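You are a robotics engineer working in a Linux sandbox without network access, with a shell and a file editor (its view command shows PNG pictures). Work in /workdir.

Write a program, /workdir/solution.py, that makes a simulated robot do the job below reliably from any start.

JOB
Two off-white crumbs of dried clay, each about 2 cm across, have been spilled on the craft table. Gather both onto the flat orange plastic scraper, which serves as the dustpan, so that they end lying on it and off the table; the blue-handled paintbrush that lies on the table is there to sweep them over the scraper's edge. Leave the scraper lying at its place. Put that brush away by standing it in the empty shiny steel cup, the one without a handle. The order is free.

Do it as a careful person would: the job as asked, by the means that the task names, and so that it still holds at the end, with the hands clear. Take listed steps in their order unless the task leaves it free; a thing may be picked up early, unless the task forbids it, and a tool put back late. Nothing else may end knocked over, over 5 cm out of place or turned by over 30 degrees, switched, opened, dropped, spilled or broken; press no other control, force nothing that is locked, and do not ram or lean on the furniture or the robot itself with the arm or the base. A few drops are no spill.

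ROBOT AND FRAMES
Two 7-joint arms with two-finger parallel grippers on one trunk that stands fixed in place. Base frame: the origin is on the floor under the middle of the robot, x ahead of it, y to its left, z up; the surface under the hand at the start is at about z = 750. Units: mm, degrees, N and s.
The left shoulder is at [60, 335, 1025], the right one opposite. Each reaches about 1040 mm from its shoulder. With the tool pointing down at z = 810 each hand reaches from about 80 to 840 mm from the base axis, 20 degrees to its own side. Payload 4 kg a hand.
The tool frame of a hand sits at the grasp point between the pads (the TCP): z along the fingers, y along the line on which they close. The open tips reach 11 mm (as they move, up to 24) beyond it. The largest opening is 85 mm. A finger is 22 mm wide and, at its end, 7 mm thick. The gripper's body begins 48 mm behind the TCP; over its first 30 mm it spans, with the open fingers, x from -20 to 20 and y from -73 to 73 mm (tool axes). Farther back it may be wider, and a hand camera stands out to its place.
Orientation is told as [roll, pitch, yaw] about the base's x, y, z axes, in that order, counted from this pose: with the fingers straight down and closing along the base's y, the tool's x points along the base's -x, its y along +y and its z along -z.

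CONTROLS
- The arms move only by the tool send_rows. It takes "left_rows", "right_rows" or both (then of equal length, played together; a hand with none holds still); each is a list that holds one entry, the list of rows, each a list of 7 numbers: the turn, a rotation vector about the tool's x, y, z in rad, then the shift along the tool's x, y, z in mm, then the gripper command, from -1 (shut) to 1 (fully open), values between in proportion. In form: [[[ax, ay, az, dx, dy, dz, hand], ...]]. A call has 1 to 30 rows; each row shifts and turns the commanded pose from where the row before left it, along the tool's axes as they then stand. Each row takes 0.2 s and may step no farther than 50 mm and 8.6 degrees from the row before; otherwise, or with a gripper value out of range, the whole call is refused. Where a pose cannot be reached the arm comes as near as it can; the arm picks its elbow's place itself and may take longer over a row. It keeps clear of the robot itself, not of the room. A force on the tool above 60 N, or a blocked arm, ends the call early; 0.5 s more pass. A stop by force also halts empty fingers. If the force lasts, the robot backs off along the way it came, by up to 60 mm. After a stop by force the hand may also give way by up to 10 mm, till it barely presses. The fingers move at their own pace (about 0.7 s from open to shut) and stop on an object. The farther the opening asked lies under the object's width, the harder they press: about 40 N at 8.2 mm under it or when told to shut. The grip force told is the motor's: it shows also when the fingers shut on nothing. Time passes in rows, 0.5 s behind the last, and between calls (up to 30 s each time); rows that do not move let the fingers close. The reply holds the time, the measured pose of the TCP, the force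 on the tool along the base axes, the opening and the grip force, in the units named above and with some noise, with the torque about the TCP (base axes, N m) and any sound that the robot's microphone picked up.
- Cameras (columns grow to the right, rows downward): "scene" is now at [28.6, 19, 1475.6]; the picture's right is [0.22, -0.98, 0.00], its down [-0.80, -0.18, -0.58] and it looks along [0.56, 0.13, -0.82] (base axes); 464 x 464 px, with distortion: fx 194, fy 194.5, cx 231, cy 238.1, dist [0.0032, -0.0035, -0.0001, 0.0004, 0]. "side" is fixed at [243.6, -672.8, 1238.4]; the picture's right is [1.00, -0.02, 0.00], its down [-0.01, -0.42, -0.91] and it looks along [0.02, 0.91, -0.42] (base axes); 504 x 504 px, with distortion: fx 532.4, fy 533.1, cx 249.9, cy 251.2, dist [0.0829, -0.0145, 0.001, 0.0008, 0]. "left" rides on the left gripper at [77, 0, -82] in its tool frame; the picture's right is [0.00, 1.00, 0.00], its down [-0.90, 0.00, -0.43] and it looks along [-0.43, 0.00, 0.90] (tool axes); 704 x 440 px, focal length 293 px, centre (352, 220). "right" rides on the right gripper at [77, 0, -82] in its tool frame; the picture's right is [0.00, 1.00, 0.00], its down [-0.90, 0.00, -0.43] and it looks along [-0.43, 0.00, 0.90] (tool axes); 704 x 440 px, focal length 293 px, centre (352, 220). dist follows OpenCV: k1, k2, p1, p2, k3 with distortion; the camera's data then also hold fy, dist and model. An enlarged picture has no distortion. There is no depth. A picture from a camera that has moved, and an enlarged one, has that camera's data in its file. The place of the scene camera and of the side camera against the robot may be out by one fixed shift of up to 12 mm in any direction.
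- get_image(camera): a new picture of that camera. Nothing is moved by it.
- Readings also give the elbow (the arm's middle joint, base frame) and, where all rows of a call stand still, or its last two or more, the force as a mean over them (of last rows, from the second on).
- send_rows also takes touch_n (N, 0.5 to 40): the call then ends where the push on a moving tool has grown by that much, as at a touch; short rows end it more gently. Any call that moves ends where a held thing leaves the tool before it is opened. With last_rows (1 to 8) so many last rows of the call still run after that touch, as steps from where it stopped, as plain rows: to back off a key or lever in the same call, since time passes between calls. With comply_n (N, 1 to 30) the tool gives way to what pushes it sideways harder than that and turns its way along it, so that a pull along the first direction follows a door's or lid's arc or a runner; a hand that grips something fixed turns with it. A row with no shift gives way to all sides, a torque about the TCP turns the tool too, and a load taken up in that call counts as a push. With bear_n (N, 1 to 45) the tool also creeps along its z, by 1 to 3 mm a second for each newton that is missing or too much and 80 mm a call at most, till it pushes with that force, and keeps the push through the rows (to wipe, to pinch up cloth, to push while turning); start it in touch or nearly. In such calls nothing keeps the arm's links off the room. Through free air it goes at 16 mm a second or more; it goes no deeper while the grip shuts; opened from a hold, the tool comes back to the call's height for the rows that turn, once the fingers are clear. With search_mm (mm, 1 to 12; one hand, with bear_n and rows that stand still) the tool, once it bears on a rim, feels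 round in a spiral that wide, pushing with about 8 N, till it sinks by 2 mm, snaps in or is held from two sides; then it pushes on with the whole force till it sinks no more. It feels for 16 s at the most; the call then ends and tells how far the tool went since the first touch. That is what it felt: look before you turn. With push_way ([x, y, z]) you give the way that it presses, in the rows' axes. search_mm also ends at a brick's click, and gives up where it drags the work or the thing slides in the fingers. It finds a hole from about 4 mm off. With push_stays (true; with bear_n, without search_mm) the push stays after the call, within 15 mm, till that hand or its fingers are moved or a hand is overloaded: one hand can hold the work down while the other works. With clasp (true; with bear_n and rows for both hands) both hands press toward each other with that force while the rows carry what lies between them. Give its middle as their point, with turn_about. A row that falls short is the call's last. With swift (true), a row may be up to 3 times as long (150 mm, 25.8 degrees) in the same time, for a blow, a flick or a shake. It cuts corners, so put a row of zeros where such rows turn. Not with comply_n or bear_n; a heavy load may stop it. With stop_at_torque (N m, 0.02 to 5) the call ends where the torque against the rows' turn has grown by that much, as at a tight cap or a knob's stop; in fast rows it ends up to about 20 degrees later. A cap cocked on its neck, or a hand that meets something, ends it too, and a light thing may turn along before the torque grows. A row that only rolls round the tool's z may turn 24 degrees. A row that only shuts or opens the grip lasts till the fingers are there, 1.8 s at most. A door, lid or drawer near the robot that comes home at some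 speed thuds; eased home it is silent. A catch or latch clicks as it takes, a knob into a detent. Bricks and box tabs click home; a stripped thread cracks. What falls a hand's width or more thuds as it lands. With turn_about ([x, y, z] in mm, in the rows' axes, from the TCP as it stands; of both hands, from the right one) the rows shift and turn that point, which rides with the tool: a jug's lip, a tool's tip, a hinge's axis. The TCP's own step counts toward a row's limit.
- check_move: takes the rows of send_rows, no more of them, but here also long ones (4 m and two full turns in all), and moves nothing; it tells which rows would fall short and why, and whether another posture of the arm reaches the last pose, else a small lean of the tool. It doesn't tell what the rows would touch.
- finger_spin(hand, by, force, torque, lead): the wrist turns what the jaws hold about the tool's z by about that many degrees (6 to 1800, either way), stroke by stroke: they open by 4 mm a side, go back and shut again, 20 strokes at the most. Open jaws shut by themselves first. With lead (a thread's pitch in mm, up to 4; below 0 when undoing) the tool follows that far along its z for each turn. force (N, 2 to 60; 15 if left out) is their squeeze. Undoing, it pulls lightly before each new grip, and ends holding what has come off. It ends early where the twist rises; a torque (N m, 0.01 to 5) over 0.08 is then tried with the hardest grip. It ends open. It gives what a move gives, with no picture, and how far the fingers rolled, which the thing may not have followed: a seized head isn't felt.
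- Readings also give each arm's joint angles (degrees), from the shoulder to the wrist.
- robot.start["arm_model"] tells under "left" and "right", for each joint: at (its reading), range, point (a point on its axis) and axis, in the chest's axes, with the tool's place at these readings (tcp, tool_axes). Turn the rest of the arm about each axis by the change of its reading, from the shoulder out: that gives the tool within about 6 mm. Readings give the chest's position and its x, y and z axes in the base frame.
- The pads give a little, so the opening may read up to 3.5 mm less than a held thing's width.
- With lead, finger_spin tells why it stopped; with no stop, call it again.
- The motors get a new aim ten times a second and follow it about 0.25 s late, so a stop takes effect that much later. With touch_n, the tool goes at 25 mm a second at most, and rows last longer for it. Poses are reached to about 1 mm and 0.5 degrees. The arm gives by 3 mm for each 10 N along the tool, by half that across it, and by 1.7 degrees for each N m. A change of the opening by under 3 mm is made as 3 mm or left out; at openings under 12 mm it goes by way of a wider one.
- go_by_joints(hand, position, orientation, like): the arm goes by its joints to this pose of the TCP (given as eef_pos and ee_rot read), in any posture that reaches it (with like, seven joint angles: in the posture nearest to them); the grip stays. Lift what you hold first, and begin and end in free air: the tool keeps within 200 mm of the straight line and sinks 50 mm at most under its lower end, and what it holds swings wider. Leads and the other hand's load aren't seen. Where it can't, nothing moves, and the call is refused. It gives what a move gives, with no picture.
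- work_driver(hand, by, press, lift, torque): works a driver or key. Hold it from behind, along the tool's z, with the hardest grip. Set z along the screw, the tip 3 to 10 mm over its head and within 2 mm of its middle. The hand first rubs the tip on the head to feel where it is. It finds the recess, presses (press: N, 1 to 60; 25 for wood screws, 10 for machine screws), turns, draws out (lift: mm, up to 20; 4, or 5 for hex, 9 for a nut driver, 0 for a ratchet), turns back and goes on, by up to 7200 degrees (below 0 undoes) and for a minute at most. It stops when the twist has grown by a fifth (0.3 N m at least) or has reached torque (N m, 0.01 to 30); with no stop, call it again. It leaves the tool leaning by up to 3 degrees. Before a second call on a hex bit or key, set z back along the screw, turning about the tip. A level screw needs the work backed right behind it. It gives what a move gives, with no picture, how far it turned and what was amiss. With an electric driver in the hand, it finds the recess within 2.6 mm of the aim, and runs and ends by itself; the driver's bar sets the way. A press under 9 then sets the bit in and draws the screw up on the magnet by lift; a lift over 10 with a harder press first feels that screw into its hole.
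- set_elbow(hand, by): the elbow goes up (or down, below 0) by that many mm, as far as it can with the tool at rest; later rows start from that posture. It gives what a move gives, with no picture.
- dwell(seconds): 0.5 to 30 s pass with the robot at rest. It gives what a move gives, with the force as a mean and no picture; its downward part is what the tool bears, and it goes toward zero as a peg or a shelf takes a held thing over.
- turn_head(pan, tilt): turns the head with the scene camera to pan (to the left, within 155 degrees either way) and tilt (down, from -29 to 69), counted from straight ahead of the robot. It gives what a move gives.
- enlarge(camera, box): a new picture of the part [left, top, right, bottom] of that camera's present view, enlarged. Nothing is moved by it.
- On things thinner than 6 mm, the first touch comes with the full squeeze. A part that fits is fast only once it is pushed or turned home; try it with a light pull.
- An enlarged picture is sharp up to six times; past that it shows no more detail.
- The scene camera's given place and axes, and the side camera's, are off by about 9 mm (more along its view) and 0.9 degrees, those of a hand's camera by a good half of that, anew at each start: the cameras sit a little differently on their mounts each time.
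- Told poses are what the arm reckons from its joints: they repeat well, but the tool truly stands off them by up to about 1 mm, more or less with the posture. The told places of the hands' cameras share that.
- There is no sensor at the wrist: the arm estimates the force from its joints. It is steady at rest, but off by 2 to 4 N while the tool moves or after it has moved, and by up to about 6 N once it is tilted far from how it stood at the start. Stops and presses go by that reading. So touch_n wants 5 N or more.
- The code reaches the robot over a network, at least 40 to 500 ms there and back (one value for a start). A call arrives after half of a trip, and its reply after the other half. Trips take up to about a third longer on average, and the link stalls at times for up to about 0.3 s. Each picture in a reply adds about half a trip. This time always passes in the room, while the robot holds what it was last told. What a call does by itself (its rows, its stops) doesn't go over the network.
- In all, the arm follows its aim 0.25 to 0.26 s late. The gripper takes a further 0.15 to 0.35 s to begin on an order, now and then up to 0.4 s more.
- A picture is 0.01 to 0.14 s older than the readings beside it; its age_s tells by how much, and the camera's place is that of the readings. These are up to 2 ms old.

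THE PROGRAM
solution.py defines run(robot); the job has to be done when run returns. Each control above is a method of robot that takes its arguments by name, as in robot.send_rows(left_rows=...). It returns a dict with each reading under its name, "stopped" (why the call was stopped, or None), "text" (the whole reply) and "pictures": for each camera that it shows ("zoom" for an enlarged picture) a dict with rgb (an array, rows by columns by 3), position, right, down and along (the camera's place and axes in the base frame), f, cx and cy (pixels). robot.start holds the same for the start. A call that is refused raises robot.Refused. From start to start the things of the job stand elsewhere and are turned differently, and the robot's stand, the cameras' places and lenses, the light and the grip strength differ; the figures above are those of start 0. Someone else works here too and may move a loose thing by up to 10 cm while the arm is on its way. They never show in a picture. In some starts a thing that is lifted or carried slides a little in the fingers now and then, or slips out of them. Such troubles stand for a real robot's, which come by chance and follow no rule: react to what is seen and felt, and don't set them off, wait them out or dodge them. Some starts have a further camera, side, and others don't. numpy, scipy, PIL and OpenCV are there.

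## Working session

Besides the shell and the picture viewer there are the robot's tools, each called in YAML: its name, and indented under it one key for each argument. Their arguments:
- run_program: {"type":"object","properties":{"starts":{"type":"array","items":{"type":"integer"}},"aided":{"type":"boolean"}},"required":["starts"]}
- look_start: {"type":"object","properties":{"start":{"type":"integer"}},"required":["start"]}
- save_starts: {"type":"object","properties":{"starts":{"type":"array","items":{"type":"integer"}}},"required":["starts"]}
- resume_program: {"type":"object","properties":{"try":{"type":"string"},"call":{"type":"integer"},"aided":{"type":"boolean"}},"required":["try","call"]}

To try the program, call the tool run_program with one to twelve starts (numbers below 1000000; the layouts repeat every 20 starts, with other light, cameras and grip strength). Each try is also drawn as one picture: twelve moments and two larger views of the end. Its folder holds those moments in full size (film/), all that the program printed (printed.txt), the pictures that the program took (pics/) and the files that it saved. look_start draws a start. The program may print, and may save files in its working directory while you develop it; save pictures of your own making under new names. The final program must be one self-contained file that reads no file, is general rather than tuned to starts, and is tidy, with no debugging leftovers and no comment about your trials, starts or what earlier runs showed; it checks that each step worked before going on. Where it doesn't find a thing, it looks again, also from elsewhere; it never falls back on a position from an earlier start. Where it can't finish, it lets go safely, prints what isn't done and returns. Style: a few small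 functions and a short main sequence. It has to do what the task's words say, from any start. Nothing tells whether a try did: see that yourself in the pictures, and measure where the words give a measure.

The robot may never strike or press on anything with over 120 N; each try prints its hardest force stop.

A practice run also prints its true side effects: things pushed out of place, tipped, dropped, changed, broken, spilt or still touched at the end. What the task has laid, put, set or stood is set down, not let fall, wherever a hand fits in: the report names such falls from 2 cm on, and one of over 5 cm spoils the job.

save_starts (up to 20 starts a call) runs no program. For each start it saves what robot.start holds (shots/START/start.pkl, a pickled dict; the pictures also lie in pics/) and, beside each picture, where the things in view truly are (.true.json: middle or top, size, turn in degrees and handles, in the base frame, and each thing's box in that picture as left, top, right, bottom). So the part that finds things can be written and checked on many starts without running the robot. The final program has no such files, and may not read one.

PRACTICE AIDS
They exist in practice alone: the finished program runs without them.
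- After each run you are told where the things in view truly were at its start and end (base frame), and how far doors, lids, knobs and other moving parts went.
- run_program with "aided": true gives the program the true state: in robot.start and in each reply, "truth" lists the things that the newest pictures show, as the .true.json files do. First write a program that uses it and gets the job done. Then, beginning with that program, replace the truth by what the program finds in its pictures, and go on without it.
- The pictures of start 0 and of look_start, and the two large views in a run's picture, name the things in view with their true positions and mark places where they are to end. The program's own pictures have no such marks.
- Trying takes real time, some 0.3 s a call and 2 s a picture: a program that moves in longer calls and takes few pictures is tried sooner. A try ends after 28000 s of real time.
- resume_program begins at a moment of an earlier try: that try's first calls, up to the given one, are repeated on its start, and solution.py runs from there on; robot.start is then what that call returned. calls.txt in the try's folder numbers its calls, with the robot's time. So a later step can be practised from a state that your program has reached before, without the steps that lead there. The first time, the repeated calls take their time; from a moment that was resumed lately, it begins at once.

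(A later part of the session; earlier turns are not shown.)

View /workdir/dev/m1.png

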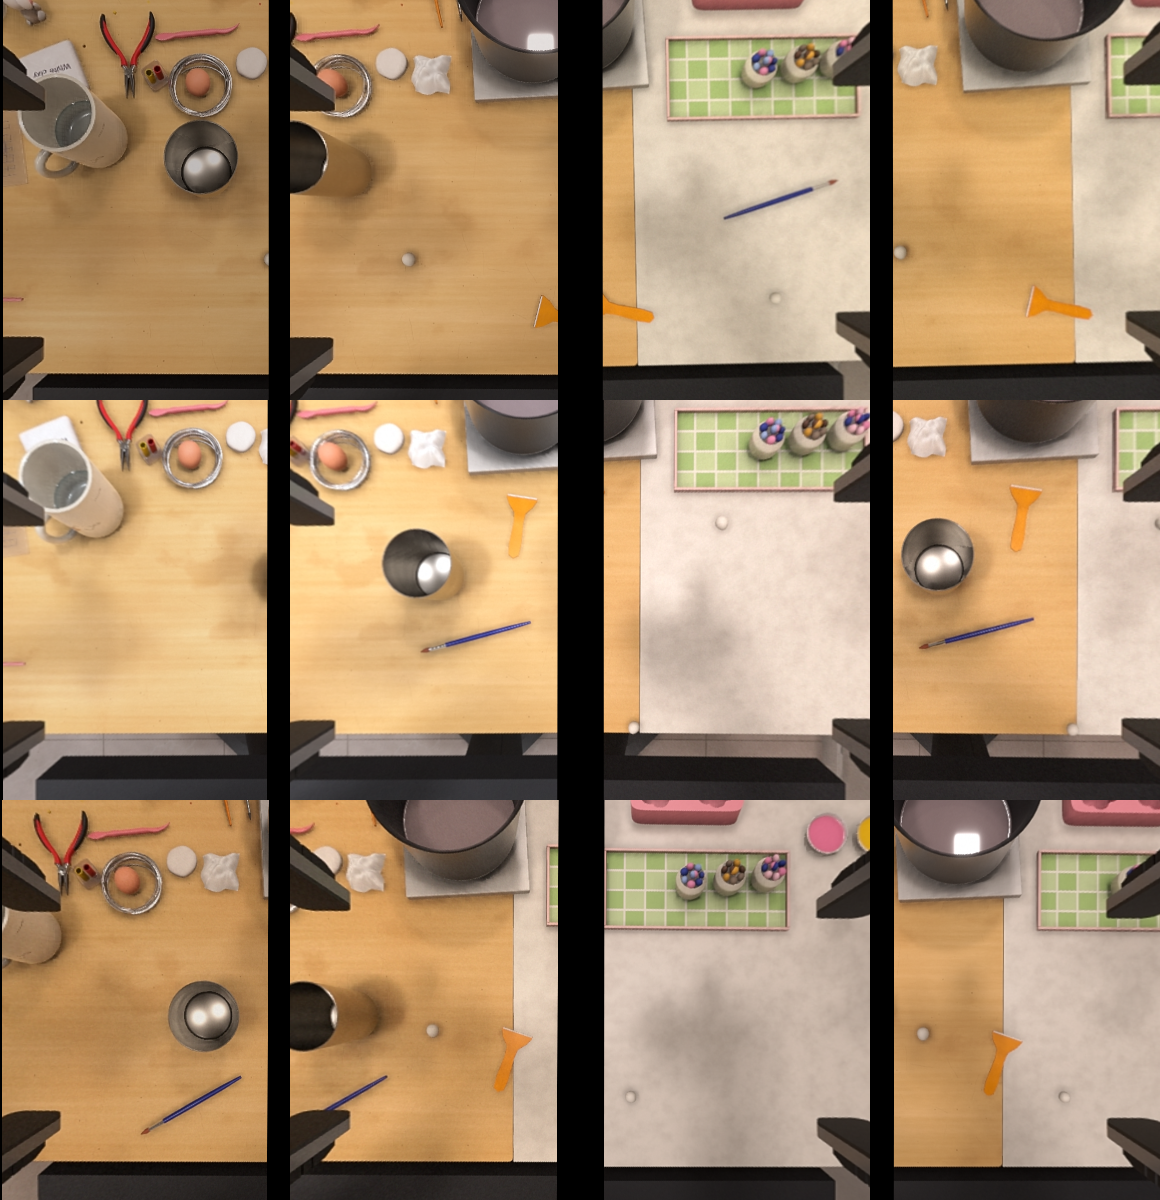

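```bash
cd /workdir && cat dev/a_base.py && cat dev/e7.py && cat dev/common.py && ls dev runs
```

```text
"""Sweep two clay crumbs onto the scraper with the paintbrush, then stand the brush in the cup.

One hand sweeps with the side of the brush's head and looks through its own camera after every
stroke. The other hand pins the scraper while a crumb goes over its edge. Lengths are in mm.
"""
import cv2
import numpy as np
from scipy.optimize import least_squares
from scipy.sparse import csr_matrix
from scipy.sparse.csgraph import dijkstra
from scipy.spatial.transform import Rotation

TABLE = 750.0
UP = np.array([0.0, 0.0, 1.0])
TOOL_DOWN = np.diag([-1.0, 1.0, -1.0])
TRAVEL_Z = TABLE + 190
WRIST_BACK = 309.5
FINGER_END = 24.0


class Trouble(Exception):
    """A step did not work out."""


# ---------------------------------------------------------------- geometry

def wrap(degrees):
    return (degrees + 180.0) % 360.0 - 180.0


def bearing(vector):
    return np.degrees(np.arctan2(vector[..., 1], vector[..., 0]))


def way(degrees):
    angle = np.radians(degrees)
    return np.stack([np.cos(angle), np.sin(angle), np.zeros_like(angle)], axis=-1)


def at_height(point, z):
    return np.array([point[0], point[1], z])


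def gap(a, b):
    return np.linalg.norm(np.asarray(a)[..., :2] - np.asarray(b)[..., :2], axis=-1)


def turn(axis, degrees):
    return Rotation.from_rotvec(np.multiply.outer(np.radians(degrees), axis)).as_matrix()


def attitude(heading, tilt=0.0):
    """Tool axes with the camera's side toward heading and the fingers tilted that way."""
    return turn(UP, heading + 180.0) @ turn([0, 1, 0], tilt) @ TOOL_DOWN


# ---------------------------------------------------------------- pictures

class View:
    """A picture with its camera's place, corrected by what is known of the camera's mount."""

    def __init__(self, picture, mount):
        self.rgb = picture["rgb"]
        self.axes = np.stack([picture[k] for k in ("right", "down", "along")], axis=1)
        self.position = picture["position"] + self.axes @ mount[:3]
        self.axes = self.axes @ turn(UP, mount[3])
        self.focal = picture["f"]
        self.centre = np.array([picture["cx"], picture["cy"]]) - 0.5

    def pixel(self, points):
        local = (points - self.position) @ self.axes
        return self.centre + self.focal * local[..., :2] / np.maximum(local[..., 2:], 1.0)

    def point(self, pixels, z):
        slope = (np.asarray(pixels, float) - self.centre) / self.focal
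        ray = slope @ self.axes[:, :2].T + self.axes[:, 2]
        return self.position + ray * (z - self.position[2]) / ray[..., 2:]


# ---------------------------------------------------------------- arms

class Arm:
    """One arm: keeps its commanded pose and turns paths of poses into rows."""

    def __init__(self, robot, name):
        self.robot, self.name = robot, name
        self.side = 1 if name == "left" else -1
        self.shoulder = np.array([60.0, 335.0 * self.side, 1025.0])
        self.reply = robot.start
        self.position, self.axes = self.measured()
        self.grip = 1.0
        self.mount = np.zeros(4)

    def reading(self, key):
        return np.array(self.reply[f"{self.name}_{key}"], float)

    def measured(self):
        rotation = Rotation.from_euler("xyz", self.reading("ee_rot"), degrees=True)
        return self.reading("eef_pos"), rotation.as_matrix() @ TOOL_DOWN

    def twist(self, position, axes):
        """How far the camera's side is turned from pointing away from the shoulder."""
        wrist = position - WRIST_BACK * axes[..., 2]
        return wrap(bearing(axes[..., 0]) - bearing(wrist - self.shoulder))

    def swing(self, position, axes):
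        """The turn about the vertical that reaches a pose without passing the wrist's stop."""
        joint = -self.side * self.reading("joint angles")[6]
        now = joint + wrap(self.twist(self.position, self.axes) - joint)
        wanted = self.twist(position, axes) - now
        return wanted + wrap(bearing(axes[:, 0]) - bearing(self.axes[:, 0]) - wanted)

    def glide(self, position, axes, swing):
        """Poses on a straight line to a pose, with the hand turning by swing about the vertical."""
        tilt = Rotation.from_matrix(self.axes.T @ turn(UP, -swing) @ axes).as_rotvec()
        parts = np.linspace(0, 1, 2 + int(abs(swing) / 32))[1:]
        return [(self.position + part * (position - self.position),
                 turn(UP, part * swing) @ self.axes @ Rotation.from_rotvec(part * tilt).as_matrix())
                for part in parts]

    def rows(self, path, step=45.0, degrees=8.2):
        rows, position, axes = [], self.position, self.axes
        for goal, goal_axes in path:
            spin = Rotation.from_matrix(axes.T @ goal_axes).as_rotvec()
            count = int(np.ceil(max(np.linalg.norm(goal - position) / step,
                                    np.degrees(np.linalg.norm(spin)) / degrees, 1e-3)))
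            for _ in range(count):
                shift = axes.T @ (goal - position) / count
                rows.append([float(v) for v in (*spin / count, *shift, self.grip)])
                axes = axes @ Rotation.from_rotvec(spin / count).as_matrix()
            position = goal
        return rows

    def send(self, rows, **options):
        self.reply = self.robot.send_rows(**{f"{self.name}_rows": [rows]}, **options)
        return self.reply["stopped"]

    def follow(self, path, step=45.0, **options):
        """Runs along a path of poses; tells why it was stopped, if it was."""
        rows, stopped = self.rows(path, step), None
        while rows and not stopped:
            stopped, rows = self.send(rows[:30], **options), rows[30:]
        goal, goal_axes = path[-1]
        position, axes = self.measured()
        miss = Rotation.from_matrix(axes.T @ goal_axes)
        if stopped or np.linalg.norm(goal - position) > 3 or miss.magnitude() > 0.03:
            self.position, self.axes = position, axes
            return stopped or "fell short"
        self.position = 0.7 * goal + 0.3 * position
        self.axes = axes @ Rotation.from_rotvec(0.7 * miss.as_rotvec()).as_matrix()
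        return None

    def shift(self, by, step=45.0, **options):
        return self.follow([(self.position + by, self.axes)], step, **options)

    def jaws(self, width):
        self.grip = float(np.clip(width / 42.5 - 1, -1, 1))
        self.send([[0.0] * 6 + [self.grip]])

    def picture(self):
        return self.robot.get_image(camera=self.name)["pictures"][self.name]

    def look(self):
        return View(self.picture(), self.mount)
import pickle
def run(robot):
    arms=[Arm(robot,n) for n in('left','right')]
    data=[]
    def go(a,p,R): 
        p=np.array(p,float); s=a.follow(a.glide(p,R,a.swing(p,R)))
        if s: print('STOP',a.name,p,s)
    def snap(a,tag):
        o=robot.get_image(camera=a.name); data.append(dict(hand=a.name,tag=tag,pic=o['pictures'][a.name],truth=o['truth'],pose=a.measured(),width=float(a.reading('width'))))
    for a in arms:
        go(a,[420,470*a.side,1020],attitude(-90*a.side)); snap(a,'survey')
    for a in arms:
        for y in(250,30):
            go(a,[420,y*a.side,1020],attitude(-90*a.side)); snap(a,'survey')
        T={}
        for d in data:
            for t in d['truth']: T[t['name'],str(t.get('size'))]=t
        for k,t in T.items():
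            P=np.array(t['centre'])
            if k[0] in('clay crumb','orange plastic scraper') and gap(P,a.shoulder)<690:
                for rel in (-70,50):
                    az=bearing(P-a.shoulder)+rel; p=at_height(P-way(az)*50,890)
                    if gap(p,a.shoulder)<240 or gap(p,a.shoulder)>690: continue
                    go(a,p,attitude(az,6)); snap(a,'close')
                    if k[0]=='clay crumb': break
        a.shift(UP*100)
        go(a,[300,560*a.side,1060],attitude(-90*a.side))
    pickle.dump(data,open('data.pkl','wb'))
import glob,pickle,sys,os,json
exec(''.join(open(f).read() for f in sorted(glob.glob('/workdir/dev/[a-d]_*.py'))))
np.set_printoptions(precision=1,suppress=True,linewidth=200)
def datasets(pat='runs/*/data.pkl'):
    for f in sorted(glob.glob('/workdir/'+pat)):
        yield f.split('/')[-2],pickle.load(open(f,'rb'))
def truths(data):
    T={}
    for d in data:
        for t in d['truth']: T[t['name']+(str(int(t['size'][0])) if t['name']=='clay crumb' else '')]=t
    return T
dev:
a_base.py
cams.py
common.py
e1.py
e2.py
e3.py
e4.py
e5.py
e6.py
e7.py
lib0.py
m1.png
m2.png
mont.py
summ.py
t1.py
t2.py
t3.py

runs:
002_start0
003_start0
004_start0
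005_start0
006_start0
007_start0
008_start0
009_start16
010_start1
010_start10
010_start16
010_start2
010_start5
010_start9
```

```bash
cd /workdir && cat dev/t3.py | head -60; cat dev/mont.py; cat dev/summ.py; python dev/summ.py 0 16; cat dev/e6.py
```

```text
exec(open('dev/common.py').read())
ims=[]
for n,data in datasets():
    if n[-2:] not in('10','16','t5'): continue
    row=[]
    for d in [d for d in data if d['tag']=='survey'][2:]:
        v=View(d['pic'],np.zeros(4))
        X,Y=np.meshgrid(np.arange(740,140,-1.5),np.arange(500,-520,-1.5),indexing='ij')
        px=v.pixel(np.dstack([X,Y,X*0+750])).astype(np.float32)
        o=cv2.remap(v.rgb,px[...,0],px[...,1],cv2.INTER_LINEAR)
        c=int((500-v.position[1])/1.5); s=1 if d['hand']=='left' else -1
        o=np.pad(o,((0,0),(300,300),(0,0)))
        row.append(o[:,c+300-220:c+300+70] if s>0 else o[:,c+300-70:c+300+220])
    ims.append(np.hstack(row))
cv2.imwrite('dev/m1.png',np.vstack(ims)[...,::-1])
import sys,cv2,numpy as np
out=sys.argv[1]; cols=int(sys.argv[2]); sc=float(sys.argv[3])
ims=[]
for f in sys.argv[4:]:
    im=cv2.imread(f)
    if im is None: continue
    im=cv2.resize(im,None,fx=sc,fy=sc,interpolation=cv2.INTER_AREA if sc<1 else cv2.INTER_CUBIC)
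    cv2.putText(im,f[-34:],(3,12),0,0.4,(0,255,255),1)
    ims.append(im)
h=max(i.shape[0] for i in ims); w=max(i.shape[1] for i in ims)
rows=(len(ims)+cols-1)//cols
M=np.zeros((rows*h,cols*w,3),np.uint8)
for k,i in enumerate(ims):
    M[k//cols*h:k//cols*h+i.shape[0],k%cols*w:k%cols*w+i.shape[1]]=i
cv2.imwrite(out,M)
import json,glob,pickle,sys
import numpy as np
for s in map(int,sys.argv[1:]):
    st=pickle.load(open(f'shots/{s}/start.pkl','rb'))
    th={}
    for f in glob.glob(f'shots/{s}/pics/*.true.json'):
        for t in json.load(open(f))['things']:
            th[(t['name'],tuple(t.get('centre',[0])))]=t
    print('==',s,len(st['pictures']),'L',st['left_eef_pos'],'R',st['right_eef_pos'],st['head pan, tilt'],st['chest position'])
    for k in sorted(th):
        t=th[k]
        if 'size' not in t: print('    ',t); continue
        if 'pot' in t['name']: continue
        print('   ',t['name'],t['centre'],t['size'],t['yaw'],t['tilt'],t['foot_top_z'][0])
== 0 4 L [392.2, 240.0, 1143.5] R [432.8, -156.0, 1102.6] [12.6, 54.7] [-0.1, -0.1, 1024.7]
    blue paintbrush [463.0, 31.0, 754.0] [175.0, 9.0, 8.0] -80.0 1 749.0
    checked drying tray [660.0, -240.0, 754.0] [280.0, 120.0, 9.0] 90.0 0 750.0
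    clay crumb [344.0, 93.0, 756.0] [17.0, 17.0, 12.0] -99.0 1 750.0
    clay crumb [350.0, 45.0, 757.0] [20.0, 19.0, 14.0] -141.0 0 750.0
    orange plastic scraper [351.0, -141.0, 751.0] [97.0, 48.0, 2.0] 57.0 0 750.0
    steel tool cup [475.0, 196.0, 795.0] [82.0, 80.0, 90.0] -116.0 0 750.0
== 16 4 L [443.3, 120.4, 1123.3] R [467.5, -277.2, 1065.1] [-17.9, 61.6] [-0.4, -0.1, 1025.0]
    black saucepan [805.0, -121.0, 817.0] [351.0, 185.0, 111.0] -36.0 0 761.0
    blue paintbrush [390.0, 1.0, 754.0] [175.0, 9.0, 8.0] 105.0 1 749.0
    checked drying tray [660.0, -340.0, 754.0] [280.0, 120.0, 9.0] 90.0 0 750.0
    clay crumb [250.0, -142.0, 756.0] [17.0, 17.0, 12.0] -167.0 1 750.0
    clay crumb [553.0, -270.0, 757.0] [20.0, 19.0, 14.0] -112.0 0 750.0
     {'name': 'crumpled tissue', 'centre': [682.0, 76.0, 760.0], 'corners': [[660.0, 99.0, 750.0], [655.0, 49.0, 750.0], [712.0, 46.0, 750.0], [708.0, 102.0, 750.0]], 'top_z': 775.0, 'box': [316, 255, 347, 281]}
    orange plastic scraper [559.0, -65.0, 751.0] [97.0, 48.0, 2.0] 171.0 0 750.0
    patterned mug [570.0, 364.0, 797.0] [119.0, 83.0, 95.0] 150.0 0 750.0
     {'name': 'peach clay ball', 'centre': [662.0, 211.0, 765.0], 'corners': [[647.0, 218.0, 767.0], [654.0, 195.0, 767.0], [677.0, 203.0, 766.0], [672.0, 225.0, 767.0]], 'top_z': 783.0, 'box': [395, 254, 415, 273]}
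    small wire coil [664.0, 208.0, 755.0] [94.0, 92.0, 10.0] 90.0 0 750.0
    steel tool cup [485.0, 56.0, 795.0] [82.0, 80.0, 90.0] 56.0 0 750.0
    unpainted puppy figurine [638.0, -550.0, 776.0] [46.0, 30.0, 51.0] 100.0 0 750.0
     {'name': 'white clay disc', 'centre': [698.0, 133.0, 754.0], 'corners': [[676.0, 128.0, 753.0], [703.0, 111.0, 753.0], [718.0, 141.0, 753.0], [692.0, 155.0, 753.0]], 'top_z': 759.0, 'box': [350, 265, 374, 286]}
def run(robot):
    b=Bot(robot); st=robot.start
    sc=things(st,'scraper')[0]
    b.move('left',[([400,330,1050],None)])
    b.jaws('right',8)
    b.move('right',[([350,-250,950],None)])
    c=b.call('get_image',camera='side')['pictures']['side']
    print(c['position'],c['along'],c['right'])
    b.move('right',[([330,-100,900],None)])
    for az in(180,90):
        b.move('right',[([330,-100,900],frame(az))])
        u,v=proj(c,[330,-100,990]); o=robot.enlarge(camera='side',box=[int(u-130),int(max(0,v-130)),int(u+130),int(v+130)])
        pickle.dump((b.pose('right'),o['pictures']['zoom']),open(f'hand{az}.pkl','wb'))
    b.jaws('right',85)
    P=np.array(sc['centre'])
    b.move('right',[([450,-100,960],frame(90)),([450,-100,960],frame(10)),(P+[-90,0,150],frame(0,15))])
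    c=b.call('get_image',camera='right')['pictures']['right']
    b.move('right',[(P+[-30,0,200],frame(0,0))])
    c=b.call('get_image',camera='right')['pictures']['right']
    o=zoom(b,'right',c,P,60)
    pickle.dump((o['truth'],o['pictures']['zoom']),open('scr.pkl','wb'))
```

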